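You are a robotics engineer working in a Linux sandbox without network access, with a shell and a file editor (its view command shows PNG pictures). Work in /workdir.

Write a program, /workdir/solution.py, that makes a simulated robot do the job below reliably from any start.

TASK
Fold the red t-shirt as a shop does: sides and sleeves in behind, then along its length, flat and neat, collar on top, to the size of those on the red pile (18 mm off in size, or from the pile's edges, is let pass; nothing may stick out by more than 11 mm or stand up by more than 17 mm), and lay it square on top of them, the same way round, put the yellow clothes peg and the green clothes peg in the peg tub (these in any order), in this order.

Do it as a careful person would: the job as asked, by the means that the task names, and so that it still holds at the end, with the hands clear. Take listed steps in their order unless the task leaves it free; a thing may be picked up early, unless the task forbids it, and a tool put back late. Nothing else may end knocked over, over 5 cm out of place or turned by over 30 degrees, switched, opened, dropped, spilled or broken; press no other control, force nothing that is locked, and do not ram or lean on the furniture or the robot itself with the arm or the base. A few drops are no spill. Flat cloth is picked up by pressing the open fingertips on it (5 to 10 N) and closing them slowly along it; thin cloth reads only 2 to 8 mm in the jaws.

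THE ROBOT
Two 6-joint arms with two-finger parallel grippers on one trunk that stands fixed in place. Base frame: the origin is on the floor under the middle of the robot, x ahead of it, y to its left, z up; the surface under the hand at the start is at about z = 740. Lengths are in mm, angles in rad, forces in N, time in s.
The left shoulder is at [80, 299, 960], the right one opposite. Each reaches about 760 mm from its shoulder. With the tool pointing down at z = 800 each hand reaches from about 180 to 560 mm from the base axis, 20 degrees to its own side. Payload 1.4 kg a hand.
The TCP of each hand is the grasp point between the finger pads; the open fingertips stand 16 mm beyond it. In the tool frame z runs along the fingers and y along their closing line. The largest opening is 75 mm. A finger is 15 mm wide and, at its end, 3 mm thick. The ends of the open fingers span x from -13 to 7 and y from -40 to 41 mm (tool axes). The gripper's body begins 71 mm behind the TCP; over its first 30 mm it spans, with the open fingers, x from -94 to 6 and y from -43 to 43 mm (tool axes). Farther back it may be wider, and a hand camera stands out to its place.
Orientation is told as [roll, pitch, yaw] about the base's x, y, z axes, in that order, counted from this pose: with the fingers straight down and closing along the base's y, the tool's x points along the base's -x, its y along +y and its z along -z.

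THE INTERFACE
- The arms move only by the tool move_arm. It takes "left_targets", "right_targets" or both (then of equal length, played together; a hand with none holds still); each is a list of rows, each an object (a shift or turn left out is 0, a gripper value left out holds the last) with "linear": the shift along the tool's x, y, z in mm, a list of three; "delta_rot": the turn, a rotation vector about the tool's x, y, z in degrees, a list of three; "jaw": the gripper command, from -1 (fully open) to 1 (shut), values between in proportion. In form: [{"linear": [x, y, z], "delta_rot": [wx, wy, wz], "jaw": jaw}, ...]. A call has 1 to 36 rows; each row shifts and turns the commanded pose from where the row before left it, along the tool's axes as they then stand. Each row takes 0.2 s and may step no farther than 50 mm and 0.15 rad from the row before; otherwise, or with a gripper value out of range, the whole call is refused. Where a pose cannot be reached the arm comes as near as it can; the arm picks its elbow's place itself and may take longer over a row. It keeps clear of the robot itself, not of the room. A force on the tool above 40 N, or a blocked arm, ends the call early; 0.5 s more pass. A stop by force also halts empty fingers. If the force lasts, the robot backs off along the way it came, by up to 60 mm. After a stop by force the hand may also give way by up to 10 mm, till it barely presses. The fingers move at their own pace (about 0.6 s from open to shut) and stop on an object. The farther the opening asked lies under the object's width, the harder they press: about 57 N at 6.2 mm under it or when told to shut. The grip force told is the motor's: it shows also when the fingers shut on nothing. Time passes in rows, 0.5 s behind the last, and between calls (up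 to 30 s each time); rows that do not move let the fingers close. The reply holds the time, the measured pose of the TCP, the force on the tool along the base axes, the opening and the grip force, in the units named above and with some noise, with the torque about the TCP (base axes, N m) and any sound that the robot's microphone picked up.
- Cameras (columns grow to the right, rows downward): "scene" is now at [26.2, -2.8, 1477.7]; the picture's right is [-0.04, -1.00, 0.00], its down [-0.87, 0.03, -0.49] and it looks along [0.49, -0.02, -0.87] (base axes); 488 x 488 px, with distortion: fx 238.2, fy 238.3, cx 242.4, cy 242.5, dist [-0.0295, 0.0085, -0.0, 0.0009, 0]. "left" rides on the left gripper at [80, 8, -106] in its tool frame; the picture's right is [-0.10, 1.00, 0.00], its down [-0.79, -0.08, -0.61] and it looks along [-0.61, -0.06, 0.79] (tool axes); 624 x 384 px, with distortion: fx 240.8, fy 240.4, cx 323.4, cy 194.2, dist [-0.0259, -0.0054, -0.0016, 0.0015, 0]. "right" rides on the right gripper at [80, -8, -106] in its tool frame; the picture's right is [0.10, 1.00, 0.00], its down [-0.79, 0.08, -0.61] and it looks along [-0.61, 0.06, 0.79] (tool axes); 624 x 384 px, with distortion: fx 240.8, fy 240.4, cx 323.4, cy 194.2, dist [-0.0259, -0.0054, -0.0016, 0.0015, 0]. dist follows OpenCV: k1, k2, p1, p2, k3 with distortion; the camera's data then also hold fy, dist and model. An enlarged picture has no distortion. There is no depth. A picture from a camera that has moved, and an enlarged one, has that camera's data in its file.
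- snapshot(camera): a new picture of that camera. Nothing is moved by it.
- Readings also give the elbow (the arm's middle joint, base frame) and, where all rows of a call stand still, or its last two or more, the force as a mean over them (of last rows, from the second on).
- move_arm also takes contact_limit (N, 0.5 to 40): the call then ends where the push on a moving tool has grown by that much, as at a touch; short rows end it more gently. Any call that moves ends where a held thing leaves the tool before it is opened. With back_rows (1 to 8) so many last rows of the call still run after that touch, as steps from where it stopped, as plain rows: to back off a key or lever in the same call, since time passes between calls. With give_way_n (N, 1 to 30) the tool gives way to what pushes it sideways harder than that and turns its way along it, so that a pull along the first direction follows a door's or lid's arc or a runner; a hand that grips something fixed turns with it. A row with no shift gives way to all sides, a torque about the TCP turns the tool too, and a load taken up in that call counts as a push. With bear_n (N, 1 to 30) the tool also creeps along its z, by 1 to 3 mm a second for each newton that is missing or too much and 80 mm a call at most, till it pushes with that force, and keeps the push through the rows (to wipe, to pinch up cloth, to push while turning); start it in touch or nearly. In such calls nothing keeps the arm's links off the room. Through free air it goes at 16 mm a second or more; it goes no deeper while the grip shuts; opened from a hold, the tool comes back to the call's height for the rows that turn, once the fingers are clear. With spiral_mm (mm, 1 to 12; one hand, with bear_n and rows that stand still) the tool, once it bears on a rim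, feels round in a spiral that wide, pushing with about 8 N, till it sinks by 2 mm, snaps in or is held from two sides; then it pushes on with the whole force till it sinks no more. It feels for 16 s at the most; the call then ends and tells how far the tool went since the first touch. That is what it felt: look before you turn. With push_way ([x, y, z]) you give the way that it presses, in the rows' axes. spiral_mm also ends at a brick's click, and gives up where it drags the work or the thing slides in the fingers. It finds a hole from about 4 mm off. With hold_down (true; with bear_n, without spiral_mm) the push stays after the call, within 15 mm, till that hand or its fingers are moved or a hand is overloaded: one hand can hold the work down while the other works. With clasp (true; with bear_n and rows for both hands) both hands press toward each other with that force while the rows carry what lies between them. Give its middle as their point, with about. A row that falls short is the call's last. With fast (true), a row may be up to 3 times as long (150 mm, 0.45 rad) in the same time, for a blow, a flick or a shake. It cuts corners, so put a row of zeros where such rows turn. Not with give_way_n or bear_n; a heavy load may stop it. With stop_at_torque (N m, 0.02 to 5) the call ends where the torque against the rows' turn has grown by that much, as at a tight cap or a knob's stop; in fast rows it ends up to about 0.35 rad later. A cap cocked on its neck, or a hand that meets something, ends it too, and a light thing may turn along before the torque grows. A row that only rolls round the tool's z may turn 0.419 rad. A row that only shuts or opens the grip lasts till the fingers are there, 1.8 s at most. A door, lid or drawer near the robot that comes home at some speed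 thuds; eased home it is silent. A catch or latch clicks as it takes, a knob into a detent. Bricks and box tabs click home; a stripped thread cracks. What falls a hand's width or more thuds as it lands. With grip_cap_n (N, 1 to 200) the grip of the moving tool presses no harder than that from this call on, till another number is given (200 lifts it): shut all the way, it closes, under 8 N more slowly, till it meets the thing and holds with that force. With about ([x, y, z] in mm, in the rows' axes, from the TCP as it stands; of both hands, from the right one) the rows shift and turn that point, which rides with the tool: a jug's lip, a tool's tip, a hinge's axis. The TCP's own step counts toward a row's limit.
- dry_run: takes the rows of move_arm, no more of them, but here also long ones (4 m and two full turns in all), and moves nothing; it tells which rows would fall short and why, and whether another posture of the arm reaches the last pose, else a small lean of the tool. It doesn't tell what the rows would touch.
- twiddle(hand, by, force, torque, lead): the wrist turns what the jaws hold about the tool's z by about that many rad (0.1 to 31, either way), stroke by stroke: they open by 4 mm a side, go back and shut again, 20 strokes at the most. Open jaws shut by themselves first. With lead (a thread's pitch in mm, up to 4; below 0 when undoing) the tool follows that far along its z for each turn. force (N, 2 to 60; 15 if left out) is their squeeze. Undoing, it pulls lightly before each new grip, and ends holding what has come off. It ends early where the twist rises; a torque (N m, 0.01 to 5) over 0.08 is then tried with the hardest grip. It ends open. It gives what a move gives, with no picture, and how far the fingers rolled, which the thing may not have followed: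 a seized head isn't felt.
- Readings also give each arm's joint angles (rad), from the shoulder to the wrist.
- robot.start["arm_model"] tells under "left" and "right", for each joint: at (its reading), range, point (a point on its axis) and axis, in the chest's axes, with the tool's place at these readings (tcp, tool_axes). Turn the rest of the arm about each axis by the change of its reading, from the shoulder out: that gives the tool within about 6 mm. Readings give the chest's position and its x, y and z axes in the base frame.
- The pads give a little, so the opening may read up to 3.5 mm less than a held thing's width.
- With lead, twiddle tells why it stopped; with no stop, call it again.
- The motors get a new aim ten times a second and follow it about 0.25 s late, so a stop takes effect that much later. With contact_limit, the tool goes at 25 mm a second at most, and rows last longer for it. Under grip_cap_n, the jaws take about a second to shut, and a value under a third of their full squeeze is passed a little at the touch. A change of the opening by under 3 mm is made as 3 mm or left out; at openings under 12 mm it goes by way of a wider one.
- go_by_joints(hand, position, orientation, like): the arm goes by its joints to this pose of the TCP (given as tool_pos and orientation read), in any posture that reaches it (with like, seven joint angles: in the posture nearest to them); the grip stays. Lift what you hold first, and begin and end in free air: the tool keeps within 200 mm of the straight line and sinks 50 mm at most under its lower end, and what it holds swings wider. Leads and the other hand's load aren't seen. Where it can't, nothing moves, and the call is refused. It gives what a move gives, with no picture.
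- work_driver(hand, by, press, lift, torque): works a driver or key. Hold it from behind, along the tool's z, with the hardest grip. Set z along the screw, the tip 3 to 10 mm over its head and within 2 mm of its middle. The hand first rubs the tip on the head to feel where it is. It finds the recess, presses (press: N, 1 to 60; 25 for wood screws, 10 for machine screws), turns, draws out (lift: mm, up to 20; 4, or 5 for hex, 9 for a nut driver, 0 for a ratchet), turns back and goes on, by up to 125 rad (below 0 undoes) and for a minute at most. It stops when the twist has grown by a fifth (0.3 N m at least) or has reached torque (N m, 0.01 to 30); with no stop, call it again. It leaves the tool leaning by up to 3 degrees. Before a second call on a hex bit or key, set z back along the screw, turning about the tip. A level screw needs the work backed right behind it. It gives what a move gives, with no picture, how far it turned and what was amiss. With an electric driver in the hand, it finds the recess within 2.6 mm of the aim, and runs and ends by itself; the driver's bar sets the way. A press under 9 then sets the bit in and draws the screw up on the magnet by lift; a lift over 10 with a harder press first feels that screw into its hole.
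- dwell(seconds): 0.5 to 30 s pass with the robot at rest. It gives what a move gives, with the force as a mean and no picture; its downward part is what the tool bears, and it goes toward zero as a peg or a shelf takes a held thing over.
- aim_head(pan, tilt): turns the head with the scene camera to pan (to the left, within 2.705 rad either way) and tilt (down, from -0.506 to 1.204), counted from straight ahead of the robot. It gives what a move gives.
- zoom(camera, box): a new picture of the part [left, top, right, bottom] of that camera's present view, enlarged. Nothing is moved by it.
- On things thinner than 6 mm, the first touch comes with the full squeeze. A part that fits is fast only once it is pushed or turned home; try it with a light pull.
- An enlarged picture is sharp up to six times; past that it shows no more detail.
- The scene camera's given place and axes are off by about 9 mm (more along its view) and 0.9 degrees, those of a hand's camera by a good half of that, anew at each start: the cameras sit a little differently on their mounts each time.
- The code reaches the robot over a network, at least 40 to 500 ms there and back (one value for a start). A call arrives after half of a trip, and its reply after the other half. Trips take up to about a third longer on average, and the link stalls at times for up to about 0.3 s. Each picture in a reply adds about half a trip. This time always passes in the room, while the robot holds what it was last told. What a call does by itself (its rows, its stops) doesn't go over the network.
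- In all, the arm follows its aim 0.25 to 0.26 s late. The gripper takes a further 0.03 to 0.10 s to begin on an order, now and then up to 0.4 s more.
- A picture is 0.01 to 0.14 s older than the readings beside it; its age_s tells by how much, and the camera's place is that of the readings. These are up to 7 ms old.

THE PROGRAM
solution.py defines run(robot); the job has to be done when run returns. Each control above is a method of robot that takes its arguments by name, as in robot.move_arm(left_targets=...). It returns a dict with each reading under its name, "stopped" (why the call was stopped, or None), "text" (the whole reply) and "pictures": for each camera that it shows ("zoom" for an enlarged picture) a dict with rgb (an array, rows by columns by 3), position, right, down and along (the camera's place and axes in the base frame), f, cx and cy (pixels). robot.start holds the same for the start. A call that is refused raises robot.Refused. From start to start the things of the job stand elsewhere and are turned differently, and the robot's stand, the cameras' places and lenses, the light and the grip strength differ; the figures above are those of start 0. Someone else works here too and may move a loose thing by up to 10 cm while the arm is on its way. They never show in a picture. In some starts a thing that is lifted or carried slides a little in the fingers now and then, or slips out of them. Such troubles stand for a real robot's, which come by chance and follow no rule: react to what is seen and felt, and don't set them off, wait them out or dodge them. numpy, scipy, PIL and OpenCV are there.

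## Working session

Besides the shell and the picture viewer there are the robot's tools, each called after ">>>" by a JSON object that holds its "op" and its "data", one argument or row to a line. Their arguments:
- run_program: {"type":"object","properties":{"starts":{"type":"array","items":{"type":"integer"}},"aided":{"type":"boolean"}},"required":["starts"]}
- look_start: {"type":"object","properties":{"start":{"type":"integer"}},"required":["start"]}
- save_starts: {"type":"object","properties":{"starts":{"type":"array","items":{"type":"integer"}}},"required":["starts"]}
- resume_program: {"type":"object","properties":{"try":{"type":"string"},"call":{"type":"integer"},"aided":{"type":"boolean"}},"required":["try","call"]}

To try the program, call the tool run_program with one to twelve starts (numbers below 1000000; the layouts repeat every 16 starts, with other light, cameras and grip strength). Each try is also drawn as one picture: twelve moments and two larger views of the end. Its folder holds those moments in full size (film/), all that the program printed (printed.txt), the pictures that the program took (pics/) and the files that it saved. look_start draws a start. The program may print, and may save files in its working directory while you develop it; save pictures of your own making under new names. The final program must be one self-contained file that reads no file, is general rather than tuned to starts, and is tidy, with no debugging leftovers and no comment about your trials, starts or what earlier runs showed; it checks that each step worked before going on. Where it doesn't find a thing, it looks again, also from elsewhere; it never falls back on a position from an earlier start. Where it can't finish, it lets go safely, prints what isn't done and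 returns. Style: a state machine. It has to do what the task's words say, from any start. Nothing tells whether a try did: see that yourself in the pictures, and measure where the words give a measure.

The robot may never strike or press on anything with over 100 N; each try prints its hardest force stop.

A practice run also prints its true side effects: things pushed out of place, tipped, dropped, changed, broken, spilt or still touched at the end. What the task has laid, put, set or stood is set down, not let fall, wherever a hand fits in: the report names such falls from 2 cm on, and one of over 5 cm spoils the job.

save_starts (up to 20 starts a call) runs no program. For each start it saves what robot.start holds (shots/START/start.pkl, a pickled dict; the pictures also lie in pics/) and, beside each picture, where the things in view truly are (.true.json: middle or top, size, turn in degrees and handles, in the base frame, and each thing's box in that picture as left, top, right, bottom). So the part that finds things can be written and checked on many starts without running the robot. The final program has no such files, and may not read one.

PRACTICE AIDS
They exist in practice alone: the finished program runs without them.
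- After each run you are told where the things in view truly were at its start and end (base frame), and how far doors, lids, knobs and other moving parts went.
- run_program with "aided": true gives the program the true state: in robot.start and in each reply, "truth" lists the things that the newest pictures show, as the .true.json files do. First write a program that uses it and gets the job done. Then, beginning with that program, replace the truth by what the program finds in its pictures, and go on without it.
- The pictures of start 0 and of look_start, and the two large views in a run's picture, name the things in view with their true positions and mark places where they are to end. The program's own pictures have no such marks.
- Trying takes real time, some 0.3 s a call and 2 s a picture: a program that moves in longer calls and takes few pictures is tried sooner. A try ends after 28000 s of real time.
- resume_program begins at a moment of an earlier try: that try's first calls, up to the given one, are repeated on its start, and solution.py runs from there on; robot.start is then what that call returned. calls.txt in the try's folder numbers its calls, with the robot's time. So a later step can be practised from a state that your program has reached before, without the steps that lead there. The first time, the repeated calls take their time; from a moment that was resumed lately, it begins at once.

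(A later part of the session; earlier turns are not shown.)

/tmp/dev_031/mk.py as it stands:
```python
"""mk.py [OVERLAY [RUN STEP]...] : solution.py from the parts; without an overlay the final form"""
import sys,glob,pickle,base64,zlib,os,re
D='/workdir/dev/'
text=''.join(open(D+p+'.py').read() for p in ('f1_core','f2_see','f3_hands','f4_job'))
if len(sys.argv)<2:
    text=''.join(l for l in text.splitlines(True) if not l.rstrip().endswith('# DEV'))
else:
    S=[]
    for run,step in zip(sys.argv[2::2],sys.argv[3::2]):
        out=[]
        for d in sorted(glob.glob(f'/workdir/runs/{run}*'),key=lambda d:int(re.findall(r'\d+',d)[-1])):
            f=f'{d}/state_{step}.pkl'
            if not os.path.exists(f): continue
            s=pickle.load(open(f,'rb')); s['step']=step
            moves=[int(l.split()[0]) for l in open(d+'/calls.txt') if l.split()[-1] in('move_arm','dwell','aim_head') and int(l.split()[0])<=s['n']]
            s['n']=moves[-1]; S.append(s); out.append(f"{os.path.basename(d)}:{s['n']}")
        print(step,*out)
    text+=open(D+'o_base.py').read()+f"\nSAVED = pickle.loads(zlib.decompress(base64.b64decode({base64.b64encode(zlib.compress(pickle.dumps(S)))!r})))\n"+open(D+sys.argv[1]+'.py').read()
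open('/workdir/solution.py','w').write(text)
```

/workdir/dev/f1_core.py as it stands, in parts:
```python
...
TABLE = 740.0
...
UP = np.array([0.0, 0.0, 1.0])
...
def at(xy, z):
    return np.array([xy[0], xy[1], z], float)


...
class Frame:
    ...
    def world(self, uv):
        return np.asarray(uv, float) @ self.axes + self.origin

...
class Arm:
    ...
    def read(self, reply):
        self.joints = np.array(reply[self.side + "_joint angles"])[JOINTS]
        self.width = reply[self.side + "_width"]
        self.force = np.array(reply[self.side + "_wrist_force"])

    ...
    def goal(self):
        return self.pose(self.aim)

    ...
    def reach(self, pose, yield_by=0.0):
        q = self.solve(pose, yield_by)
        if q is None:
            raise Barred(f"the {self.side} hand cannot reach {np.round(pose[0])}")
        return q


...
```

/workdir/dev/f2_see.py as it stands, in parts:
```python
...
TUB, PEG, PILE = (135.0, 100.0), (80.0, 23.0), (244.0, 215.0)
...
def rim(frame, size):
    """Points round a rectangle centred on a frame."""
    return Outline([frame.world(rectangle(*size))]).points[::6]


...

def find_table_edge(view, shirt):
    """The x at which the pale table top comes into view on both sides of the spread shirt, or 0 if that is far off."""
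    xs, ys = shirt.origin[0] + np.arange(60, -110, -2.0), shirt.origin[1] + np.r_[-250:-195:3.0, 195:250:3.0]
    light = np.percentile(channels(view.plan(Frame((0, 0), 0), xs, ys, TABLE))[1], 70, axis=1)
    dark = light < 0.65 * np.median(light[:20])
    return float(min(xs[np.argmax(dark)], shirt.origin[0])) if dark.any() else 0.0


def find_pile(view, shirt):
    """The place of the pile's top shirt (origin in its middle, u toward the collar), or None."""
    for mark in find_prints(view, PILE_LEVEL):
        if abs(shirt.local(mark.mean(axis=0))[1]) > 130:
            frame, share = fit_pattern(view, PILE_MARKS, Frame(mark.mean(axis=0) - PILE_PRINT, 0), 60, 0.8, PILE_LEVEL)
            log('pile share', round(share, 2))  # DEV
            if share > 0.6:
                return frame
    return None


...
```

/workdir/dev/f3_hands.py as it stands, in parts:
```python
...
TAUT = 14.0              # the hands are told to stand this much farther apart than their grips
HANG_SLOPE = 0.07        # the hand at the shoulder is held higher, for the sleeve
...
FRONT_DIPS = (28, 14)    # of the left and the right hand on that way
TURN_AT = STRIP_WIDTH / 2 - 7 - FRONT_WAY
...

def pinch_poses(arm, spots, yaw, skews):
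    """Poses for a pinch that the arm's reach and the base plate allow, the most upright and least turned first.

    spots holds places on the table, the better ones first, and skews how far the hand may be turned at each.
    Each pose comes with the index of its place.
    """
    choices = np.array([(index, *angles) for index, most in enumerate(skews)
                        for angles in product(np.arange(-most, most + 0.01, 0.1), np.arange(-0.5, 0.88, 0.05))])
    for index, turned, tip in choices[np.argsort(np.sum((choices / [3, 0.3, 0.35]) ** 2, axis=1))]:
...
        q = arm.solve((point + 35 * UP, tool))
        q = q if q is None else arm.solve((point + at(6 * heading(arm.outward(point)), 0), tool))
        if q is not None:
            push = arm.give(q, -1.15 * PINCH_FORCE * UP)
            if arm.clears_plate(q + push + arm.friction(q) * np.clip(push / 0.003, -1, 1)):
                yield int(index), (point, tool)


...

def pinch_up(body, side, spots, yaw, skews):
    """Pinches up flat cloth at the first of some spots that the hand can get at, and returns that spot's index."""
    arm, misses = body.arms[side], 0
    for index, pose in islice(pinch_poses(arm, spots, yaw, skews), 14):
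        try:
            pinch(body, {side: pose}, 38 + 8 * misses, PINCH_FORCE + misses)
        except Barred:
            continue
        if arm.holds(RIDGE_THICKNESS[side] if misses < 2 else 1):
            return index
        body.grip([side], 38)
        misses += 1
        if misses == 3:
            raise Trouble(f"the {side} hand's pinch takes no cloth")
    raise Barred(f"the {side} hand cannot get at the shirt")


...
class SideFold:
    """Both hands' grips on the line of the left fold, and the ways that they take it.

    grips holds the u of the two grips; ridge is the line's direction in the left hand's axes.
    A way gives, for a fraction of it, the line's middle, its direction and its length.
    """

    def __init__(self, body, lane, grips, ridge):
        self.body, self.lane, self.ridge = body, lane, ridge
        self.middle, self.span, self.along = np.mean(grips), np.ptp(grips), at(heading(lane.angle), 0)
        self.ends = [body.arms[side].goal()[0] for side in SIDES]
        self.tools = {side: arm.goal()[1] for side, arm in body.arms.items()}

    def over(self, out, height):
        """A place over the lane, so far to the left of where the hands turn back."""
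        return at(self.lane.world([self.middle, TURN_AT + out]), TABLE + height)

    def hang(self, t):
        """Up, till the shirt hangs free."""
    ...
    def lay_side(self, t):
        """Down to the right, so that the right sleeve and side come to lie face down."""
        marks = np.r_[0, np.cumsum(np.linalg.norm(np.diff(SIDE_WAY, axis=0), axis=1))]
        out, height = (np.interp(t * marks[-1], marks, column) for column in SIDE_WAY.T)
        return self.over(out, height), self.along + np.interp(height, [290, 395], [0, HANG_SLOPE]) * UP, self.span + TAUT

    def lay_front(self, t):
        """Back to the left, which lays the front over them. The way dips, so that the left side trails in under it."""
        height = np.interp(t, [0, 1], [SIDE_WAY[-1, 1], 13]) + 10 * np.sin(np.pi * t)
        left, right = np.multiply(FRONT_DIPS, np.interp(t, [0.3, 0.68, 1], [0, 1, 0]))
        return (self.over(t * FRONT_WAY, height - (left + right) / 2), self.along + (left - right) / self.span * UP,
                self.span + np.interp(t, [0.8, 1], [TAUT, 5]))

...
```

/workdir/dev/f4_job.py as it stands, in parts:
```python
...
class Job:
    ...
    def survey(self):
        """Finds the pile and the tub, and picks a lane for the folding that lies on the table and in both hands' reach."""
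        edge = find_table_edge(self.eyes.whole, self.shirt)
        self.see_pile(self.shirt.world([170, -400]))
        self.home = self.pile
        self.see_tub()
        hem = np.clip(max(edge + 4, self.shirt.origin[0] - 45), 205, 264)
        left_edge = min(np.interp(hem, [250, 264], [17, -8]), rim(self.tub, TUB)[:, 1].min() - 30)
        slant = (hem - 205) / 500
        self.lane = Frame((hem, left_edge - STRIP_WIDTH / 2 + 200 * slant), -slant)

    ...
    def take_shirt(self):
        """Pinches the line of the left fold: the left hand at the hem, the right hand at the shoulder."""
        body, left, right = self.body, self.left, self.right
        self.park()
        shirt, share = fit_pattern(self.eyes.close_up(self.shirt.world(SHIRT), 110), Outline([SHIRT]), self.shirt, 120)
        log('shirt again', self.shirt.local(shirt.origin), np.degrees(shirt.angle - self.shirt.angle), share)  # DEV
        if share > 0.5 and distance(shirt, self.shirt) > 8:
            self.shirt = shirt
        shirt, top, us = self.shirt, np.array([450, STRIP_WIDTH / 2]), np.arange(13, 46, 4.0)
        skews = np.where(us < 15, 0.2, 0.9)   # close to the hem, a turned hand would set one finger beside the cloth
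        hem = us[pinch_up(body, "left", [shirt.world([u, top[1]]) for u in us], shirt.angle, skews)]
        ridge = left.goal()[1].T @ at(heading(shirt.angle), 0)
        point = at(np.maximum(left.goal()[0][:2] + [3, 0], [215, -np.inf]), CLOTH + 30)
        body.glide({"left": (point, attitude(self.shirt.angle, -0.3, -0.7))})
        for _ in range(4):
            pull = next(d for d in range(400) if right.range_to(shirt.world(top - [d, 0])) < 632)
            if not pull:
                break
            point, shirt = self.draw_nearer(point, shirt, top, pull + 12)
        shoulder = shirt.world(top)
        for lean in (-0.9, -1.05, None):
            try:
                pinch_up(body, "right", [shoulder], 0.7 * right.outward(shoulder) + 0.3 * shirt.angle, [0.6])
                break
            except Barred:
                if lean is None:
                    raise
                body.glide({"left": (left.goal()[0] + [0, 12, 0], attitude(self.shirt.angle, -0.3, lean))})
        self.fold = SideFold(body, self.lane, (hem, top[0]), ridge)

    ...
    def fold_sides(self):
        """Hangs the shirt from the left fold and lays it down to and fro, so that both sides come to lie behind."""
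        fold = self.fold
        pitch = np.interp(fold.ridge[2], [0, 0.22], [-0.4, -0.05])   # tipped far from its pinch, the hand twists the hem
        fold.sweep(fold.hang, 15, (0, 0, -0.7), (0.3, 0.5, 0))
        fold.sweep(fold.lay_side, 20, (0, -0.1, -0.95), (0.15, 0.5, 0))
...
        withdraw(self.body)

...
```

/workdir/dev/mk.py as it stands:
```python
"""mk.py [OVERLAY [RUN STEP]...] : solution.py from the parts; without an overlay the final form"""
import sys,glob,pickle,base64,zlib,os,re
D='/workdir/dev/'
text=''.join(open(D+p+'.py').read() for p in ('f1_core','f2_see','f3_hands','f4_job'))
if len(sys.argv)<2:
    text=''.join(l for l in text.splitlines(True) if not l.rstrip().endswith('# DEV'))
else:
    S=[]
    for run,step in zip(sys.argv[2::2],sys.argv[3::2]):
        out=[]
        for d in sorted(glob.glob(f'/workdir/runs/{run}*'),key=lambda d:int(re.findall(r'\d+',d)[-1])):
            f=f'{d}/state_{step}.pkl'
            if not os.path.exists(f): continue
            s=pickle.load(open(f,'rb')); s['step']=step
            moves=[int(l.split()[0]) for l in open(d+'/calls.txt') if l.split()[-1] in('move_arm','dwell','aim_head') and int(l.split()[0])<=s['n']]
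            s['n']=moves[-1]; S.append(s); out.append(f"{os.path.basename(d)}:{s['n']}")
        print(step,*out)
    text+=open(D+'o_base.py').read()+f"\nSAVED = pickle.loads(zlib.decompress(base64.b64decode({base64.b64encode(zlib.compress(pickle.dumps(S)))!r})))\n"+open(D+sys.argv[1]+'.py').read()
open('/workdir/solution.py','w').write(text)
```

View /tmp/a.png

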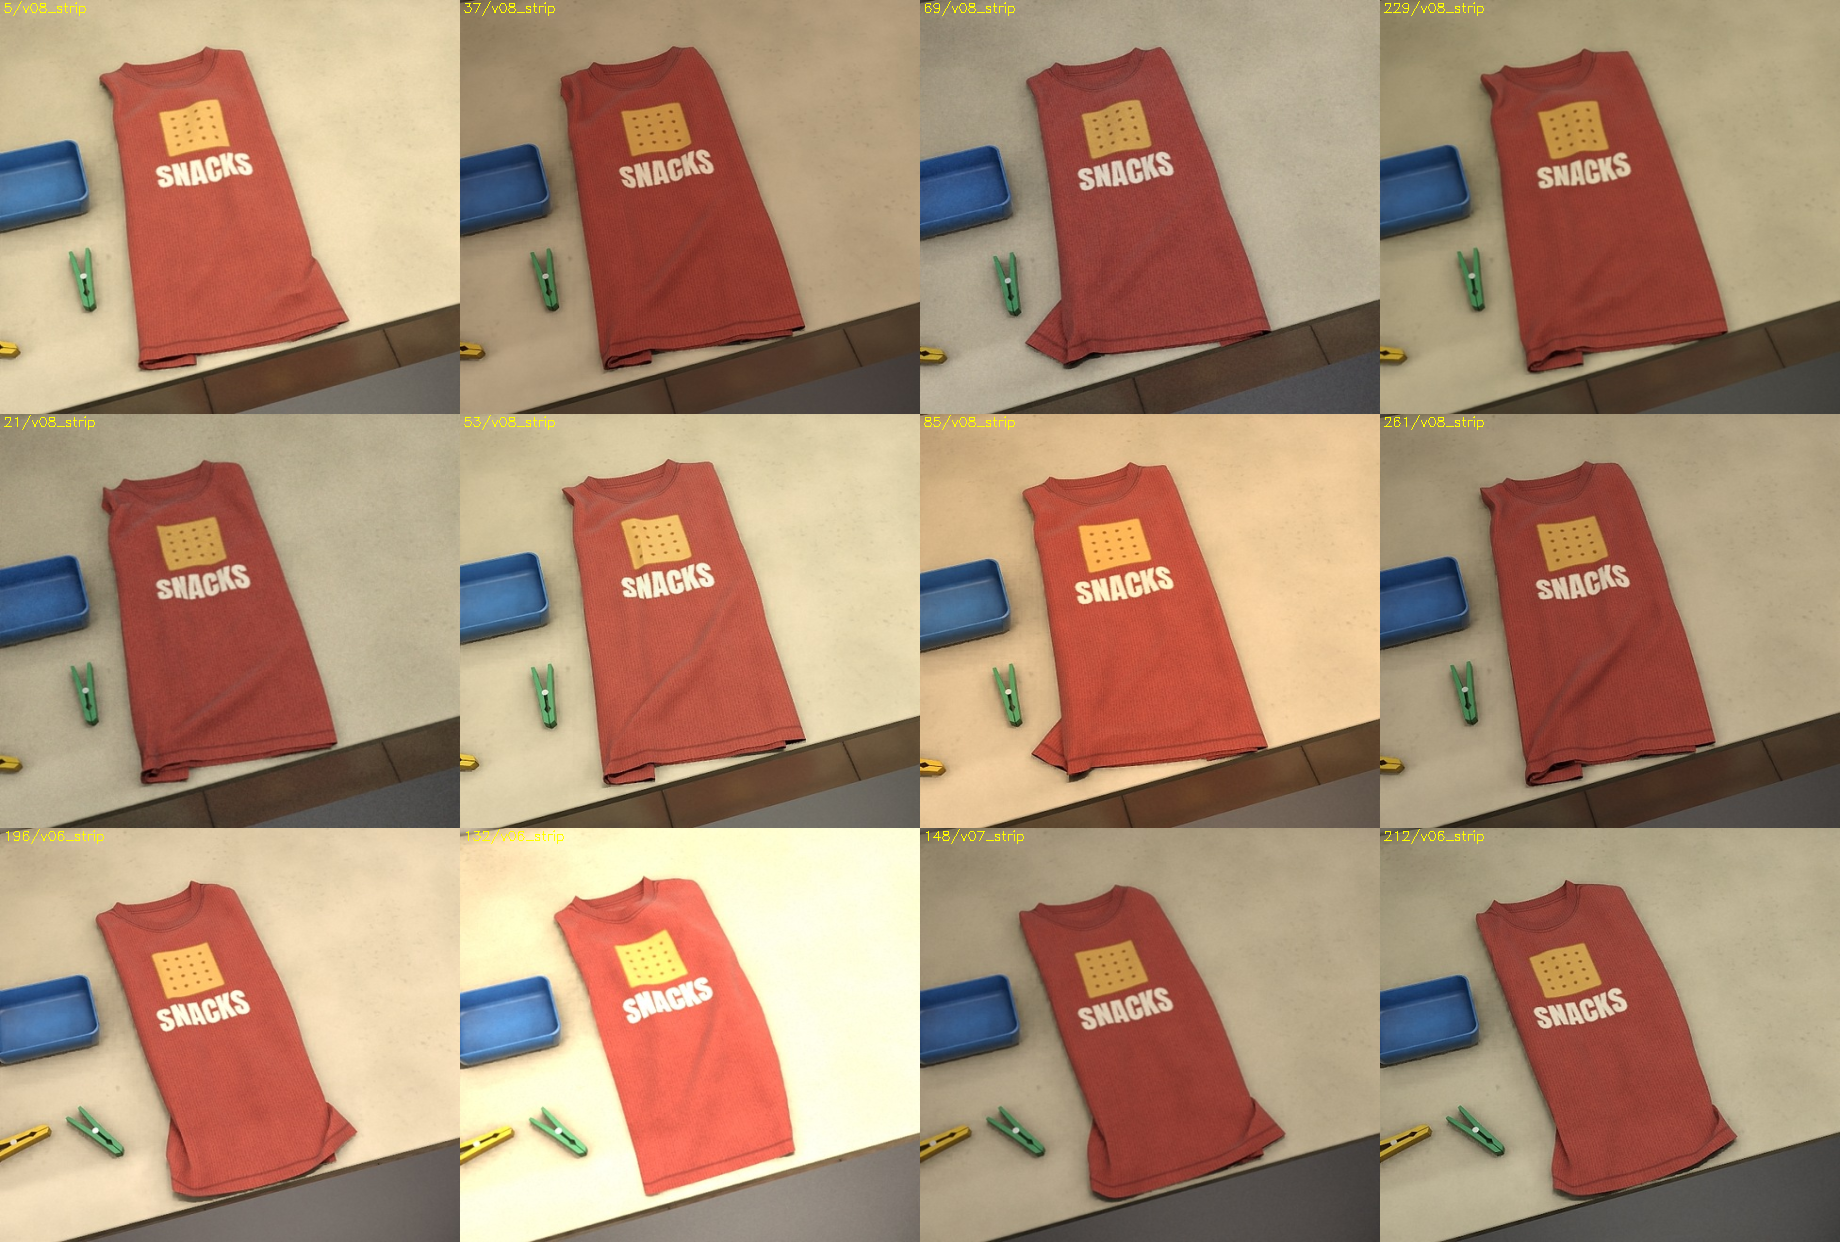

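```bash
cd /workdir/dev; mkdir -p old/v047; cp f[1-4]*.py old/v047/; diff old/v042/f4_job.py f4_job.py; python3 - <<'E'
p='f2_see.py'; s=open(p).read()
a=s.index('def find_table_edge('); b=s.index('def find_pile(')
s=s[:a]+s[b:]; open(p,'w').write(s)

p='f4_job.py'; s=open(p).read()
s=s.replace('''        """Finds the pile and the tub, and picks a lane for the folding that lies on the table and in both hands' reach."""
        edge = find_table_edge(self.eyes.whole, self.shirt)
''','''        """Finds the pile and the tub, and picks a lane for the folding that lies in both hands' reach."""
''')
s=s.replace('''        hem = np.clip(max(edge + 4, self.shirt.origin[0] - 45), 205, 264)
        left_edge = min(np.interp(hem, [250, 264], [17, -8]), rim(self.tub, TUB)[:, 1].min() - 30)
''','''        hem = np.clip(self.shirt.origin[0] - 45, 205, 250)
        left_edge = min(17, rim(self.tub, TUB)[:, 1].min() - 30)
''')
s=s.replace('''        skews = np.where(us < 15, 0.2, 0.9)   # close to the hem, a turned hand would set one finger beside the cloth
        hem = us[pinch_up(body, "left", [shirt.world([u, top[1]]) for u in us], shirt.angle, skews)]
''','''        turns = [(-0.2 if u < 15 else -0.9, 0.9) for u in us]   # else the right finger would stand beside the cloth
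        hem = us[pinch_up(body, "left", [shirt.world([u, top[1]]) for u in us], shirt.angle, turns)]
''')
s=s.replace("0.3 * shirt.angle, [0.6])","0.3 * shirt.angle, [(-0.6, 0.6)])")
s=s.replace('''        pitch = np.interp(fold.ridge[2], [0, 0.22], [-0.4, -0.05])   # tipped far from its pinch, the hand twists the hem
''','')
s=s.replace("(0, pitch, -0.3)","(0, fold.last_pitch, -0.3)")
open(p,'w').write(s)

p='f3_hands.py'; s=open(p).read()
s=s.replace("def pinch_poses(arm, spots, yaw, skews):","def pinch_poses(arm, spots, yaw, turns):")
s=s.replace("and skews how far the hand may be turned at each.","and turns the range of the hand's turn at each.")
s=s.replace('''for index, most in enumerate(skews)
                        for angles in product(np.arange(-most, most + 0.01, 0.1)''','''for index, (least, most) in enumerate(turns)
                        for angles in product(np.arange(least, most + 0.01, 0.1)''')
s=s.replace("def pinch_up(body, side, spots, yaw, skews):","def pinch_up(body, side, spots, yaw, turns):").replace("pinch_poses(arm, spots, yaw, skews)","pinch_poses(arm, spots, yaw, turns)")
s=s.replace('''    A way gives, for a fraction of it, the line's middle, its direction and its length.
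''','''    A way gives, for a fraction of it, the line's middle, its direction and its length.
    A left hand that pinched with its fingers tipped forward goes lower and tips back less, or it would twist the hem.
''')
s=s.replace('''        self.tools = {side: arm.goal()[1] for side, arm in body.arms.items()}

    def over(self, out, height):
        """A place over the lane, so far to the left of where the hands turn back."""
        return at(self.lane.world([self.middle, TURN_AT + out]), TABLE + height)
''','''        self.tools = {side: arm.goal()[1] for side, arm in body.arms.items()}
        self.droop, self.last_pitch = (np.interp(ridge[2], [0, 0.22], ends) for ends in ((0, 14), (-0.4, -0.05)))

    def over(self, out, height):
        """A place over the lane, so far to the left of where the hands turn back."""
        return at(self.lane.world([self.middle, TURN_AT + out]), TABLE + height)
''')
s=s.replace('''        return self.over(out, height), self.along + np.interp(height, [290, 395], [0, HANG_SLOPE]) * UP, self.span + TAUT
''','''        slope = np.interp(height, [290, 395], [0, HANG_SLOPE]) + t * self.droop / self.span
        return self.over(out, height - t * self.droop / 2), self.along + slope * UP, self.span + TAUT
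''')
s=s.replace('''        left, right = np.multiply(FRONT_DIPS, np.interp(t, [0.3, 0.68, 1], [0, 1, 0]))
''','''        left, right = np.multiply(FRONT_DIPS, np.interp(t, [0.3, 0.68, 1], [0, 1, 0]))
        left += np.interp(t, [0, 0.6], [self.droop, 0])
''')
open(p,'w').write(s)
E
echo ======; diff old/v042/f3_hands.py f3_hands.py;  diff old/v042/f2_see.py f2_see.py; diff old/v042/f1_core.py f1_core.py; grep -n "hem = \|left_edge" old/v042/f4_job.py
python3 mk.py o_plain; (LIM=9 timeout 550 python3 t_fake.py 5 4 12 2 6 2>&1 | tail -30)
```

```text
6c6
< COLLAR_PART = 250.0     # from the collar to the cross fold
---
> COLLAR_PART = 243.0     # from the collar to the cross fold
112c112,113
<         """Finds the pile and the tub, and picks a lane for the folding that both hands reach."""
---
>         """Finds the pile and the tub, and picks a lane for the folding that lies on the table and in both hands' reach."""
>         edge = find_table_edge(self.eyes.whole, self.shirt)
116,117c117,118
<         left_edge = min(17, rim(self.tub, TUB)[:, 1].min() - 30)
<         hem = max(205, self.shirt.origin[0] - 45)
---
>         hem = np.clip(max(edge + 4, self.shirt.origin[0] - 45), 205, 264)
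>         left_edge = min(np.interp(hem, [250, 264], [17, -8]), rim(self.tub, TUB)[:, 1].min() - 30)
152c153,154
<         hem = us[pinch_up(body, "left", [shirt.world([u, top[1]]) for u in us], shirt.angle, 0.9)]
---
>         skews = np.where(us < 15, 0.2, 0.9)   # close to the hem, a turned hand would set one finger beside the cloth
>         hem = us[pinch_up(body, "left", [shirt.world([u, top[1]]) for u in us], shirt.angle, skews)]
164c166
<                 pinch_up(body, "right", [shoulder], 0.7 * right.outward(shoulder) + 0.3 * shirt.angle)
---
>                 pinch_up(body, "right", [shoulder], 0.7 * right.outward(shoulder) + 0.3 * shirt.angle, [0.6])
192a195
>         pitch = np.interp(fold.ridge[2], [0, 0.22], [-0.4, -0.05])   # tipped far from its pinch, the hand twists the hem
195,197c198,199
<         fold.sweep(fold.lay_front, 13, (0, -0.4, -0.3), (0.3, 0.55, -0.2), straight=0)
<         withdraw(self.body, SIDES)
<         self.see_strip()
---
>         fold.sweep(fold.lay_front, 13, (0, pitch, -0.3), (0.3, 0.55, -0.2), straight=0)
>         withdraw(self.body)
199c201,202
<     def see_strip(self):
---
>     def check_strip(self):
>         """Measures the shirt with its sides folded in."""
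249,250c252,253
<         hold, pile, hang = self.hold, self.pile.place(Frame(-creep - [0, 3], 0.03)), COLLAR_PART - RIDGE
<         line, collar = Frame(hold.knot[:2], hold.knot[3]), PILE[0] / 2 + 18
---
>         hold, pile, hang = self.hold, self.pile.place(Frame(-creep, 0.03)), COLLAR_PART - RIDGE
>         line, collar = Frame(hold.knot[:2], hold.knot[3]), PILE[0] / 2 + 14
410c413,414
<     "fold_sides": (1, "fetch_pile", "put_pegs"),
---
>     "fold_sides": (1, "check_strip", "check_strip"),
>     "check_strip": (1, "fetch_pile", "put_pegs"),
416c420
<     "put_pegs": (5, None, None),
---
>     "put_pegs": (7, None, None),
======
29,30c29,30
< def pinch_poses(arm, spots, yaw, pitch=0.0, z=CLOTH, skew=0.6):
<     """Poses for a pinch that the arm's reach and the base plate allow, those nearest to a wanted one first.
---
> def pinch_poses(arm, spots, yaw, turns):
>     """Poses for a pinch that the arm's reach and the base plate allow, the most upright and least turned first.
32c32,33
<     spots holds places on the table, the better ones first; each pose comes with the index of its place.
---
>     spots holds places on the table, the better ones first, and turns the range of the hand's turn at each.
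>     Each pose comes with the index of its place.
34,36c35,38
<     choices = np.array(list(product(range(len(spots)), np.arange(-skew, skew + 0.01, 0.1), np.arange(-0.5, 0.88, 0.05))))
<     for index, turned, tip in choices[np.argsort(np.sum(((choices - [0, 0, pitch]) / [3, 0.3, 0.35]) ** 2, axis=1))]:
<         point, tool = at(spots[int(index)], z + 7 * abs(np.sin(tip))), attitude(yaw + turned, tip)
---
>     choices = np.array([(index, *angles) for index, (least, most) in enumerate(turns)
>                         for angles in product(np.arange(least, most + 0.01, 0.1), np.arange(-0.5, 0.88, 0.05))])
>     for index, turned, tip in choices[np.argsort(np.sum((choices / [3, 0.3, 0.35]) ** 2, axis=1))]:
>         point, tool = at(spots[int(index)], CLOTH + 7 * abs(np.sin(tip))), attitude(yaw + turned, tip)
62c64
< def pinch_up(body, side, spots, yaw, skew=0.6):
---
> def pinch_up(body, side, spots, yaw, turns):
65c67
<     for index, pose in islice(pinch_poses(arm, spots, yaw, skew=skew), 14):
---
>     for index, pose in islice(pinch_poses(arm, spots, yaw, turns), 14):
79,87c81,95
< def withdraw(body, sides, opening=22.0):
<     """Opens the fingers and draws them back along themselves."""
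<     body.grip(sides, opening)
<     paths = {}
<     for side in sides:
<         point, tool = body.arms[side].goal()
<         paths[side] = [(point - tool[:, 2] * back + rise * UP, tool)
<                        for back, rise in ((10, 0), (22, 2), (30, 15), (30, 45), (30, 75))]
<     body.follow(paths)
---
> def withdraw(body, opening=22.0):
>     """Opens both hands and draws them back along their fingers; less far where the arms would meet."""
>     body.grip(SIDES, opening)
>     way = ((10, 0), (22, 2), (30, 15), (30, 45), (30, 75))
>     goals = {side: arm.goal() for side, arm in body.arms.items()}
>     for shares in ((1, 1), (0.5, 1), (0, 1), (0, 0)):
>         paths = {s: [(point - share * back * tool[:, 2] + rise * UP, tool) for back, rise in way]
>                  for (s, (point, tool)), share in zip(goals.items(), shares)}
>         try:
>             body.follow(paths)
>         except Barred:
>             log('barred withdraw', shares)  # DEV
>             continue
>         return
>     raise Barred("the hands cannot leave the shirt")
102a111
>     A left hand that pinched with its fingers tipped forward goes lower and tips back less, or it would twist the hem.
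109a119
>         self.droop, self.last_pitch = (np.interp(ridge[2], [0, 0.22], ends) for ends in ((0, 14), (-0.4, -0.05)))
127c137,138
<         return self.over(out, height), self.along + np.interp(height, [290, 395], [0, HANG_SLOPE]) * UP, self.span + TAUT
---
>         slope = np.interp(height, [290, 395], [0, HANG_SLOPE]) + t * self.droop / self.span
>         return self.over(out, height - t * self.droop / 2), self.along + slope * UP, self.span + TAUT
132a144
>         left += np.interp(t, [0, 0.6], [self.droop, 0])
116:        left_edge = min(17, rim(self.tub, TUB)[:, 1].min() - 30)
117:        hem = max(205, self.shirt.origin[0] - 45)
119:        self.lane = Frame((hem, left_edge - STRIP_WIDTH / 2 + 200 * slant), -slant)
152:        hem = us[pinch_up(body, "left", [shirt.world([u, top[1]]) for u in us], shirt.angle, 0.9)]
5
t 244.39999999999586 undone []
4
t 211.2999999999974 undone []
12
t 242.59999999999593 undone []
2
t 226.09999999999673 undone []
6
   gap -2 left cam plate 5 8 take_peg:1633 move_peg:1644 put_pegs:1689
   gap 2 left cam plate 0 1 grip:440 take_peg:1635 move_peg:1644 put_pegs:1689
t 213.09999999999727 undone []
```

```bash
cd /workdir/dev; sed -i 's/ m.find_table_edge=.*$//' t_fake.py; python3 mk.py; cd ..; grep -nE "DEV|log\(|shot\(|err\(|[^_a-z]seen\(|truth|open\(" solution.py; python3 -m pyflakes solution.py 2>&1 | head; python3 - <<'E'
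import ast,re,builtins
s=open('/workdir/solution.py').read(); t=ast.parse(s)
names=[n.name for n in ast.walk(t) if isinstance(n,(ast.FunctionDef,ast.ClassDef))]+[x.id for n in t.body if isinstance(n,ast.Assign) for g in n.targets for x in ast.walk(g) if isinstance(x,ast.Name)]
print('unused',[n for n in names if len(re.findall(r'\b'+n+r'\b',s))<2])
stored={x.id for x in ast.walk(t) if isinstance(x,ast.Name) and isinstance(x.ctx,ast.Store)}|set(names)|{a.arg for a in ast.walk(t) if isinstance(a,ast.arg)}|{(a.asname or a.name) for n in ast.walk(t) if isinstance(n,(ast.Import,ast.ImportFrom)) for a in n.names}|{h.name for h in ast.walk(t) if isinstance(h,ast.ExceptHandler)}
print('undefined',{x.id for x in ast.walk(t) if isinstance(x,ast.Name)}-stored-set(dir(builtins)))
print(len(s.splitlines()),max(map(len,s.splitlines())))
E
sed -n '/^class SideFold/,/^    def sweep/p' solution.py; mkdir -p dev/old/v048; cp dev/f[1-4]*.py dev/old/v048/; cp solution.py dev/old/solution_048.py
```

```text
609:        self.whole = self.scene_view(self.robot.snapshot(camera="scene")["pictures"]["scene"])
624:        return self.robot.snapshot(camera=side)["pictures"][side]
python3.13: No module named pyflakes
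unused []
undefined set()
1716 123
class SideFold:
    """Both hands' grips on the line of the left fold, and the ways that they take it.

    grips holds the u of the two grips; ridge is the line's direction in the left hand's axes.
    A way gives, for a fraction of it, the line's middle, its direction and its length.
    A left hand that pinched with its fingers tipped forward goes lower and tips back less, or it would twist the hem.
    """

    def __init__(self, body, lane, grips, ridge):
        self.body, self.lane, self.ridge = body, lane, ridge
        self.middle, self.span, self.along = np.mean(grips), np.ptp(grips), at(heading(lane.angle), 0)
        self.ends = [body.arms[side].goal()[0] for side in SIDES]
        self.tools = {side: arm.goal()[1] for side, arm in body.arms.items()}
        self.droop, self.last_pitch = (np.interp(ridge[2], [0, 0.22], ends) for ends in ((0, 14), (-0.4, -0.05)))

    def over(self, out, height):
        """A place over the lane, so far to the left of where the hands turn back."""
        return at(self.lane.world([self.middle, TURN_AT + out]), TABLE + height)

    def hang(self, t):
        """Up, till the shirt hangs free."""
        line, centre, early = self.ends[1] - self.ends[0], np.mean(self.ends, axis=0), min(1, 2 * t)
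        direction = at(heading(bearing(line) + t * wrap(self.lane.angle - bearing(line))),
                       (1 - early) * line[2] / self.span + early * HANG_SLOPE)
        return (centre + (self.over(*SIDE_WAY[0]) - centre) * [t, t, min(1, 1.3 * t)], direction,
                np.interp(t, [0, 1], [np.linalg.norm(line), self.span + TAUT]))

    def lay_side(self, t):
        """Down to the right, so that the right sleeve and side come to lie face down."""
        marks = np.r_[0, np.cumsum(np.linalg.norm(np.diff(SIDE_WAY, axis=0), axis=1))]
        out, height = (np.interp(t * marks[-1], marks, column) for column in SIDE_WAY.T)
        slope = np.interp(height, [290, 395], [0, HANG_SLOPE]) + t * self.droop / self.span
        return self.over(out, height - t * self.droop / 2), self.along + slope * UP, self.span + TAUT

    def lay_front(self, t):
        """Back to the left, which lays the front over them. The way dips, so that the left side trails in under it."""
        height = np.interp(t, [0, 1], [SIDE_WAY[-1, 1], 13]) + 10 * np.sin(np.pi * t)
        left, right = np.multiply(FRONT_DIPS, np.interp(t, [0.3, 0.68, 1], [0, 1, 0]))
        left += np.interp(t, [0, 0.6], [self.droop, 0])
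        return (self.over(t * FRONT_WAY, height - (left + right) / 2), self.along + (left - right) / self.span * UP,
                self.span + np.interp(t, [0.8, 1], [TAUT, 5]))

    def sweep(self, way, count, left, right, straight=1.0):
```

>>> {"op": "run_program", "data": {
  "starts": [309,325,308,316,317,318,319,310,306,313,305,312]
}}

```text
start 309: the program ran to its end; ended at 356 s after 287 calls; force stops 0; side effects: none; picture: runs/048_start309/film.png
truly, at the start (base frame, mm): red t-shirt middle [524.0, -289.0, 742.0], its own corners (two of the hem, then the upper outer ends) [[270.0, -99.0, 742.0], [259.0, -464.0, 743.0], [642.0, -567.0, 743.0], [659.0, -19.0, 742.0]], the middle of its top edge [748.0, -296.0, 742.0], 100% lying open; yellow clothes peg middle [337.0, 168.0, 748.0], turned -113.0 degrees; tub top [535.0, 90.0, 744.0], turned -90.0 degrees; green clothes peg middle [391.0, 12.0, 748.0], turned 108.0 degrees; peg tub middle [535.0, 90.0, 760.0], turned -90.0 degrees
truly, at the end (base frame, mm): red t-shirt middle [451.0, -676.0, 794.0], its own corners (two of the hem, then the upper outer ends) [[576.0, -632.0, 793.0], [552.0, -749.0, 789.0], [517.0, -663.0, 788.0], [491.0, -698.0, 791.0]], the middle of its top edge [564.0, -695.0, 786.0], 28% lying open; yellow clothes peg middle [508.0, 89.0, 752.0], turned -90.0 degrees; tub top [531.0, 89.0, 744.0], turned -90.0 degrees; green clothes peg middle [544.0, 85.0, 752.0], turned -94.0 degrees; folded red t-shirt middle [462.0, -684.0, 771.0], turned -100.0 degrees; folded red t-shirt middle [461.0, -691.0, 750.0], turned -103.0 degrees; peg tub middle [531.0, 89.0, 760.0], turned -90.0 degrees
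Done.

start 325: the program ran to its end; ended at 440 s after 287 calls; force stops 0; side effects: none; picture: runs/048_start325/film.png
truly, at the start (base frame, mm): red t-shirt middle [524.0, -289.0, 742.0], its own corners (two of the hem, then the upper outer ends) [[270.0, -99.0, 742.0], [259.0, -464.0, 743.0], [642.0, -567.0, 743.0], [659.0, -19.0, 742.0]], the middle of its top edge [748.0, -296.0, 742.0], 100% lying open; yellow clothes peg middle [337.0, 168.0, 748.0], turned -113.0 degrees; tub top [535.0, 90.0, 744.0], turned -90.0 degrees; green clothes peg middle [391.0, 12.0, 748.0], turned 108.0 degrees; peg tub middle [535.0, 90.0, 760.0], turned -90.0 degrees
truly, at the end (base frame, mm): red t-shirt middle [453.0, -682.0, 794.0], its own corners (two of the hem, then the upper outer ends) [[579.0, -674.0, 791.0], [535.0, -748.0, 789.0], [506.0, -655.0, 800.0], [483.0, -725.0, 804.0]], the middle of its top edge [573.0, -715.0, 783.0], 29% lying open; yellow clothes peg middle [518.0, 88.0, 752.0], turned -92.0 degrees; tub top [534.0, 90.0, 744.0], turned -90.0 degrees; green clothes peg middle [547.0, 87.0, 752.0], turned -94.0 degrees; folded red t-shirt middle [459.0, -691.0, 771.0], turned -102.0 degrees; folded red t-shirt middle [456.0, -699.0, 750.0], turned -105.0 degrees; peg tub middle [534.0, 90.0, 760.0], turned -90.0 degrees
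Done.

start 308: the program ran to its end; ended at 334 s after 282 calls; force stops 0; side effects: none; picture: runs/048_start308/film.png
truly, at the start (base frame, mm): red t-shirt middle [494.0, -295.0, 742.0], its own corners (two of the hem, then the upper outer ends) [[234.0, -113.0, 742.0], [234.0, -477.0, 743.0], [621.0, -569.0, 743.0], [621.0, -21.0, 743.0]], the middle of its top edge [718.0, -295.0, 742.0], 100% lying open; yellow clothes peg middle [322.0, 144.0, 748.0], turned -77.0 degrees; tub top [485.0, 90.0, 744.0], turned -90.0 degrees; green clothes peg middle [310.0, 54.0, 748.0], turned -146.0 degrees; peg tub middle [485.0, 90.0, 760.0], turned -90.0 degrees
truly, at the end (base frame, mm): red t-shirt middle [359.0, -719.0, 793.0], its own corners (two of the hem, then the upper outer ends) [[476.0, -668.0, 790.0], [469.0, -767.0, 791.0], [411.0, -698.0, 787.0], [399.0, -764.0, 797.0]], the middle of its top edge [478.0, -712.0, 783.0], 29% lying open; yellow clothes peg middle [467.0, 95.0, 752.0], turned -90.0 degrees; tub top [486.0, 90.0, 744.0], turned -91.0 degrees; green clothes peg middle [502.0, 87.0, 752.0], turned 94.0 degrees; folded red t-shirt middle [363.0, -721.0, 771.0], turned -91.0 degrees; folded red t-shirt middle [362.0, -723.0, 750.0], turned -92.0 degrees; peg tub middle [486.0, 90.0, 760.0], turned -91.0 degrees
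Done.

start 316: the program ran to its end; ended at 381 s after 330 calls; force stops 0; side effects: none; picture: runs/048_start316/film.png
truly, at the start (base frame, mm): red t-shirt middle [544.0, -195.0, 742.0], its own corners (two of the hem, then the upper outer ends) [[284.0, -13.0, 742.0], [284.0, -377.0, 743.0], [671.0, -470.0, 743.0], [671.0, 79.0, 743.0]], the middle of its top edge [768.0, -195.0, 742.0], 100% lying open; yellow clothes peg middle [299.0, 234.0, 748.0], turned 112.0 degrees; tub top [486.0, 226.0, 744.0], turned 57.0 degrees; green clothes peg middle [440.0, 34.0, 748.0], turned 178.0 degrees; peg tub middle [486.0, 226.0, 760.0], turned 57.0 degrees
truly, at the end (base frame, mm): red t-shirt middle [597.0, -601.0, 796.0], its own corners (two of the hem, then the upper outer ends) [[689.0, -588.0, 790.0], [709.0, -640.0, 787.0], [634.0, -550.0, 800.0], [640.0, -642.0, 802.0]], the middle of its top edge [711.0, -617.0, 786.0], 25% lying open; yellow clothes peg middle [464.0, 227.0, 752.0], turned -123.0 degrees; tub top [486.0, 226.0, 744.0], turned 57.0 degrees; green clothes peg middle [497.0, 214.0, 752.0], turned -126.0 degrees; peg tub middle [486.0, 226.0, 760.0], turned 57.0 degrees; folded red t-shirt middle [599.0, -602.0, 771.0], turned -90.0 degrees; folded red t-shirt middle [598.0, -603.0, 750.0], turned -93.0 degrees
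put_pegs: the yellow peg is not in the fingers
Done.

start 317: the program ran to its end; ended at 340 s after 282 calls; force stops 0; side effects: none; picture: runs/048_start317/film.png
truly, at the start (base frame, mm): red t-shirt middle [494.0, -245.0, 742.0], its own corners (two of the hem, then the upper outer ends) [[234.0, -63.0, 742.0], [234.0, -427.0, 743.0], [621.0, -520.0, 743.0], [621.0, 29.0, 743.0]], the middle of its top edge [718.0, -245.0, 742.0], 100% lying open; yellow clothes peg middle [330.0, 168.0, 748.0], turned -107.0 degrees; tub top [485.0, 140.0, 744.0], turned -90.0 degrees; green clothes peg middle [379.0, 36.0, 748.0], turned -4.0 degrees; peg tub middle [485.0, 140.0, 760.0], turned -90.0 degrees
truly, at the end (base frame, mm): red t-shirt middle [372.0, -593.0, 794.0], its own corners (two of the hem, then the upper outer ends) [[486.0, -550.0, 783.0], [471.0, -633.0, 789.0], [432.0, -556.0, 796.0], [406.0, -634.0, 808.0]], the middle of its top edge [487.0, -605.0, 784.0], 27% lying open; yellow clothes peg middle [469.0, 145.0, 752.0], turned -89.0 degrees; tub top [486.0, 140.0, 744.0], turned -90.0 degrees; green clothes peg middle [504.0, 140.0, 752.0], turned -89.0 degrees; folded red t-shirt middle [374.0, -594.0, 771.0], turned -96.0 degrees; folded red t-shirt middle [375.0, -603.0, 750.0], turned -98.0 degrees; peg tub middle [486.0, 140.0, 760.0], turned -90.0 degrees
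clear_lane: stopped in row 6 (left hand): the held thing left the tool; the commanded pose is now the measured one
Done.

start 318: the program ran to its end; ended at 342 s after 259 calls; force stops 0; side effects: none; picture: runs/048_start318/film.png
truly, at the start (base frame, mm): red t-shirt middle [452.0, -103.0, 742.0], its own corners (two of the hem, then the upper outer ends) [[196.0, 84.0, 742.0], [189.0, -281.0, 743.0], [573.0, -380.0, 743.0], [584.0, 169.0, 742.0]], the middle of its top edge [676.0, -108.0, 742.0], 100% lying open; yellow clothes peg middle [323.0, 427.0, 748.0], turned -7.0 degrees; tub top [435.0, 290.0, 744.0], turned -90.0 degrees; green clothes peg middle [373.0, 141.0, 748.0], turned -29.0 degrees; peg tub middle [435.0, 290.0, 760.0], turned -90.0 degrees
truly, at the end (base frame, mm): red t-shirt middle [362.0, -505.0, 794.0], its own corners (two of the hem, then the upper outer ends) [[445.0, -455.0, 784.0], [460.0, -531.0, 790.0], [421.0, -478.0, 799.0], [399.0, -549.0, 807.0]], the middle of its top edge [478.0, -482.0, 783.0], 28% lying open; yellow clothes peg middle [420.0, 291.0, 752.0], turned -90.0 degrees; tub top [441.0, 290.0, 744.0], turned -90.0 degrees; green clothes peg middle [451.0, 293.0, 752.0], turned -90.0 degrees; folded red t-shirt middle [367.0, -500.0, 771.0], turned -83.0 degrees; folded red t-shirt middle [368.0, -499.0, 750.0], turned -84.0 degrees; peg tub middle [441.0, 290.0, 760.0], turned -90.0 degrees
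Done.

start 319: the program ran to its end; ended at 359 s after 258 calls; force stops 0; side effects: none; picture: runs/048_start319/film.png
truly, at the start (base frame, mm): red t-shirt middle [515.0, -94.0, 742.0], its own corners (two of the hem, then the upper outer ends) [[259.0, 93.0, 742.0], [252.0, -272.0, 743.0], [637.0, -371.0, 742.0], [647.0, 178.0, 742.0]], the middle of its top edge [739.0, -98.0, 742.0], 100% lying open; yellow clothes peg middle [366.0, 388.0, 748.0], turned -112.0 degrees; tub top [485.0, 290.0, 744.0], turned -90.0 degrees; green clothes peg middle [297.0, 273.0, 748.0], turned 60.0 degrees; peg tub middle [485.0, 290.0, 760.0], turned -90.0 degrees
truly, at the end (base frame, mm): red t-shirt middle [384.0, -492.0, 794.0], its own corners (two of the hem, then the upper outer ends) [[493.0, -441.0, 786.0], [516.0, -548.0, 782.0], [414.0, -441.0, 794.0], [428.0, -518.0, 805.0]], the middle of its top edge [498.0, -501.0, 787.0], 26% lying open; yellow clothes peg middle [460.0, 288.0, 752.0], turned -89.0 degrees; tub top [482.0, 290.0, 744.0], turned -90.0 degrees; green clothes peg middle [495.0, 287.0, 752.0], turned 91.0 degrees; folded red t-shirt middle [383.0, -487.0, 771.0], turned -87.0 degrees; folded red t-shirt middle [384.0, -489.0, 750.0], turned -89.0 degrees; peg tub middle [482.0, 290.0, 760.0], turned -90.0 degrees
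Done.

start 310: the program ran to its end; ended at 407 s after 275 calls; force stops 0; side effects: none; picture: runs/048_start310/film.png
truly, at the start (base frame, mm): red t-shirt middle [444.0, -245.0, 742.0], its own corners (two of the hem, then the upper outer ends) [[184.0, -63.0, 742.0], [184.0, -427.0, 743.0], [571.0, -519.0, 743.0], [571.0, 29.0, 743.0]], the middle of its top edge [668.0, -245.0, 742.0], 100% lying open; yellow clothes peg middle [217.0, 218.0, 748.0], turned -1.0 degrees; tub top [435.0, 140.0, 744.0], turned -90.0 degrees; green clothes peg middle [281.0, 74.0, 748.0], turned 4.0 degrees; peg tub middle [435.0, 140.0, 760.0], turned -90.0 degrees
truly, at the end (base frame, mm): red t-shirt middle [426.0, -670.0, 794.0], its own corners (two of the hem, then the upper outer ends) [[507.0, -627.0, 790.0], [530.0, -715.0, 789.0], [467.0, -647.0, 803.0], [474.0, -709.0, 796.0]], the middle of its top edge [543.0, -667.0, 785.0], 28% lying open; yellow clothes peg middle [417.0, 142.0, 752.0], turned -89.0 degrees; tub top [434.0, 140.0, 744.0], turned -90.0 degrees; green clothes peg middle [447.0, 140.0, 752.0], turned -91.0 degrees; peg tub middle [434.0, 140.0, 760.0], turned -90.0 degrees; folded red t-shirt middle [435.0, -664.0, 771.0], turned -90.0 degrees; folded red t-shirt middle [430.0, -670.0, 750.0], turned -95.0 degrees
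Done.

start 306: the program ran to its end; ended at 352 s after 291 calls; force stops 0; side effects: none; picture: runs/048_start306/film.png
truly, at the start (base frame, mm): red t-shirt middle [507.0, -250.0, 742.0], its own corners (two of the hem, then the upper outer ends) [[242.0, -75.0, 742.0], [253.0, -439.0, 743.0], [641.0, -521.0, 742.0], [626.0, 28.0, 742.0]], the middle of its top edge [731.0, -244.0, 742.0], 100% lying open; yellow clothes peg middle [382.0, 193.0, 748.0], turned 110.0 degrees; tub top [485.0, 140.0, 744.0], turned -90.0 degrees; green clothes peg middle [364.0, -13.0, 748.0], turned -179.0 degrees; peg tub middle [485.0, 140.0, 760.0], turned -90.0 degrees
truly, at the end (base frame, mm): red t-shirt middle [431.0, -672.0, 794.0], its own corners (two of the hem, then the upper outer ends) [[525.0, -647.0, 784.0], [535.0, -710.0, 790.0], [474.0, -626.0, 796.0], [477.0, -719.0, 798.0]], the middle of its top edge [545.0, -668.0, 783.0], 27% lying open; yellow clothes peg middle [466.0, 142.0, 752.0], turned 89.0 degrees; tub top [485.0, 140.0, 744.0], turned -90.0 degrees; green clothes peg middle [500.0, 141.0, 752.0], turned 93.0 degrees; peg tub middle [485.0, 140.0, 760.0], turned -90.0 degrees; folded red t-shirt middle [444.0, -675.0, 771.0], turned -89.0 degrees; folded red t-shirt middle [442.0, -680.0, 750.0], turned -92.0 degrees
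Done.

start 313: the program ran to its end; ended at 287 s after 258 calls; force stops 0; side effects: none; picture: runs/048_start313/film.png
truly, at the start (base frame, mm): red t-shirt middle [454.0, -89.0, 742.0], its own corners (two of the hem, then the upper outer ends) [[186.0, 82.0, 742.0], [203.0, -283.0, 743.0], [593.0, -357.0, 742.0], [568.0, 191.0, 742.0]], the middle of its top edge [678.0, -79.0, 742.0], 100% lying open; yellow clothes peg middle [219.0, 344.0, 748.0], turned -113.0 degrees; tub top [435.0, 290.0, 744.0], turned -90.0 degrees; green clothes peg middle [264.0, 244.0, 748.0], turned 26.0 degrees; peg tub middle [435.0, 290.0, 760.0], turned -90.0 degrees
truly, at the end (base frame, mm): red t-shirt middle [359.0, -471.0, 794.0], its own corners (two of the hem, then the upper outer ends) [[453.0, -415.0, 791.0], [485.0, -505.0, 791.0], [396.0, -435.0, 790.0], [407.0, -481.0, 794.0]], the middle of its top edge [477.0, -458.0, 784.0], 29% lying open; yellow clothes peg middle [412.0, 293.0, 752.0], turned -95.0 degrees; tub top [435.0, 289.0, 744.0], turned -90.0 degrees; green clothes peg middle [449.0, 291.0, 752.0], turned 87.0 degrees; folded red t-shirt middle [367.0, -468.0, 771.0], turned -80.0 degrees; peg tub middle [435.0, 289.0, 760.0], turned -90.0 degrees; folded red t-shirt middle [368.0, -465.0, 750.0], turned -82.0 degrees
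Done.

start 305: the program ran to its end; ended at 352 s after 260 calls; force stops 0; side effects: none; picture: runs/048_start305/film.png
truly, at the start (base frame, mm): red t-shirt middle [448.0, -185.0, 742.0], its own corners (two of the hem, then the upper outer ends) [[186.0, -6.0, 742.0], [191.0, -371.0, 743.0], [578.0, -458.0, 742.0], [571.0, 91.0, 742.0]], the middle of its top edge [672.0, -182.0, 742.0], 100% lying open; yellow clothes peg middle [345.0, 145.0, 748.0], turned -109.0 degrees; tub top [435.0, 190.0, 744.0], turned -90.0 degrees; green clothes peg middle [238.0, 128.0, 748.0], turned 124.0 degrees; peg tub middle [435.0, 190.0, 760.0], turned -90.0 degrees
truly, at the end (base frame, mm): red t-shirt middle [358.0, -583.0, 794.0], its own corners (two of the hem, then the upper outer ends) [[466.0, -541.0, 784.0], [462.0, -628.0, 794.0], [409.0, -555.0, 792.0], [388.0, -622.0, 796.0]], the middle of its top edge [471.0, -571.0, 784.0], 28% lying open; yellow clothes peg middle [416.0, 194.0, 752.0], turned -90.0 degrees; tub top [435.0, 188.0, 744.0], turned -92.0 degrees; green clothes peg middle [451.0, 190.0, 752.0], turned 87.0 degrees; folded red t-shirt middle [366.0, -581.0, 771.0], turned -89.0 degrees; folded red t-shirt middle [364.0, -584.0, 750.0], turned -90.0 degrees; peg tub middle [435.0, 188.0, 760.0], turned -92.0 degrees
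Done.

start 312: the program ran to its end; ended at 304 s after 247 calls; force stops 0; side effects: none; picture: runs/048_start312/film.png
truly, at the start (base frame, mm): red t-shirt middle [494.0, -95.0, 742.0], its own corners (two of the hem, then the upper outer ends) [[234.0, 87.0, 742.0], [234.0, -277.0, 743.0], [621.0, -370.0, 743.0], [621.0, 179.0, 743.0]], the middle of its top edge [718.0, -95.0, 742.0], 100% lying open; yellow clothes peg middle [362.0, 314.0, 748.0], turned 3.0 degrees; tub top [485.0, 290.0, 744.0], turned -90.0 degrees; green clothes peg middle [265.0, 125.0, 748.0], turned 168.0 degrees; peg tub middle [485.0, 290.0, 760.0], turned -90.0 degrees; folded red t-shirt middle [361.0, -420.0, 771.0], turned -88.0 degrees
truly, at the end (base frame, mm): red t-shirt middle [355.0, -414.0, 794.0], its own corners (two of the hem, then the upper outer ends) [[477.0, -345.0, 785.0], [457.0, -455.0, 789.0], [422.0, -393.0, 789.0], [395.0, -444.0, 797.0]], the middle of its top edge [471.0, -400.0, 783.0], 29% lying open; yellow clothes peg middle [468.0, 294.0, 752.0], turned 90.0 degrees; tub top [489.0, 289.0, 744.0], turned -91.0 degrees; green clothes peg middle [500.0, 282.0, 752.0], turned 90.0 degrees; folded red t-shirt middle [357.0, -414.0, 771.0], turned -91.0 degrees; folded red t-shirt middle [355.0, -419.0, 750.0], turned -92.0 degrees; peg tub middle [489.0, 289.0, 760.0], turned -91.0 degrees
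Done.
```

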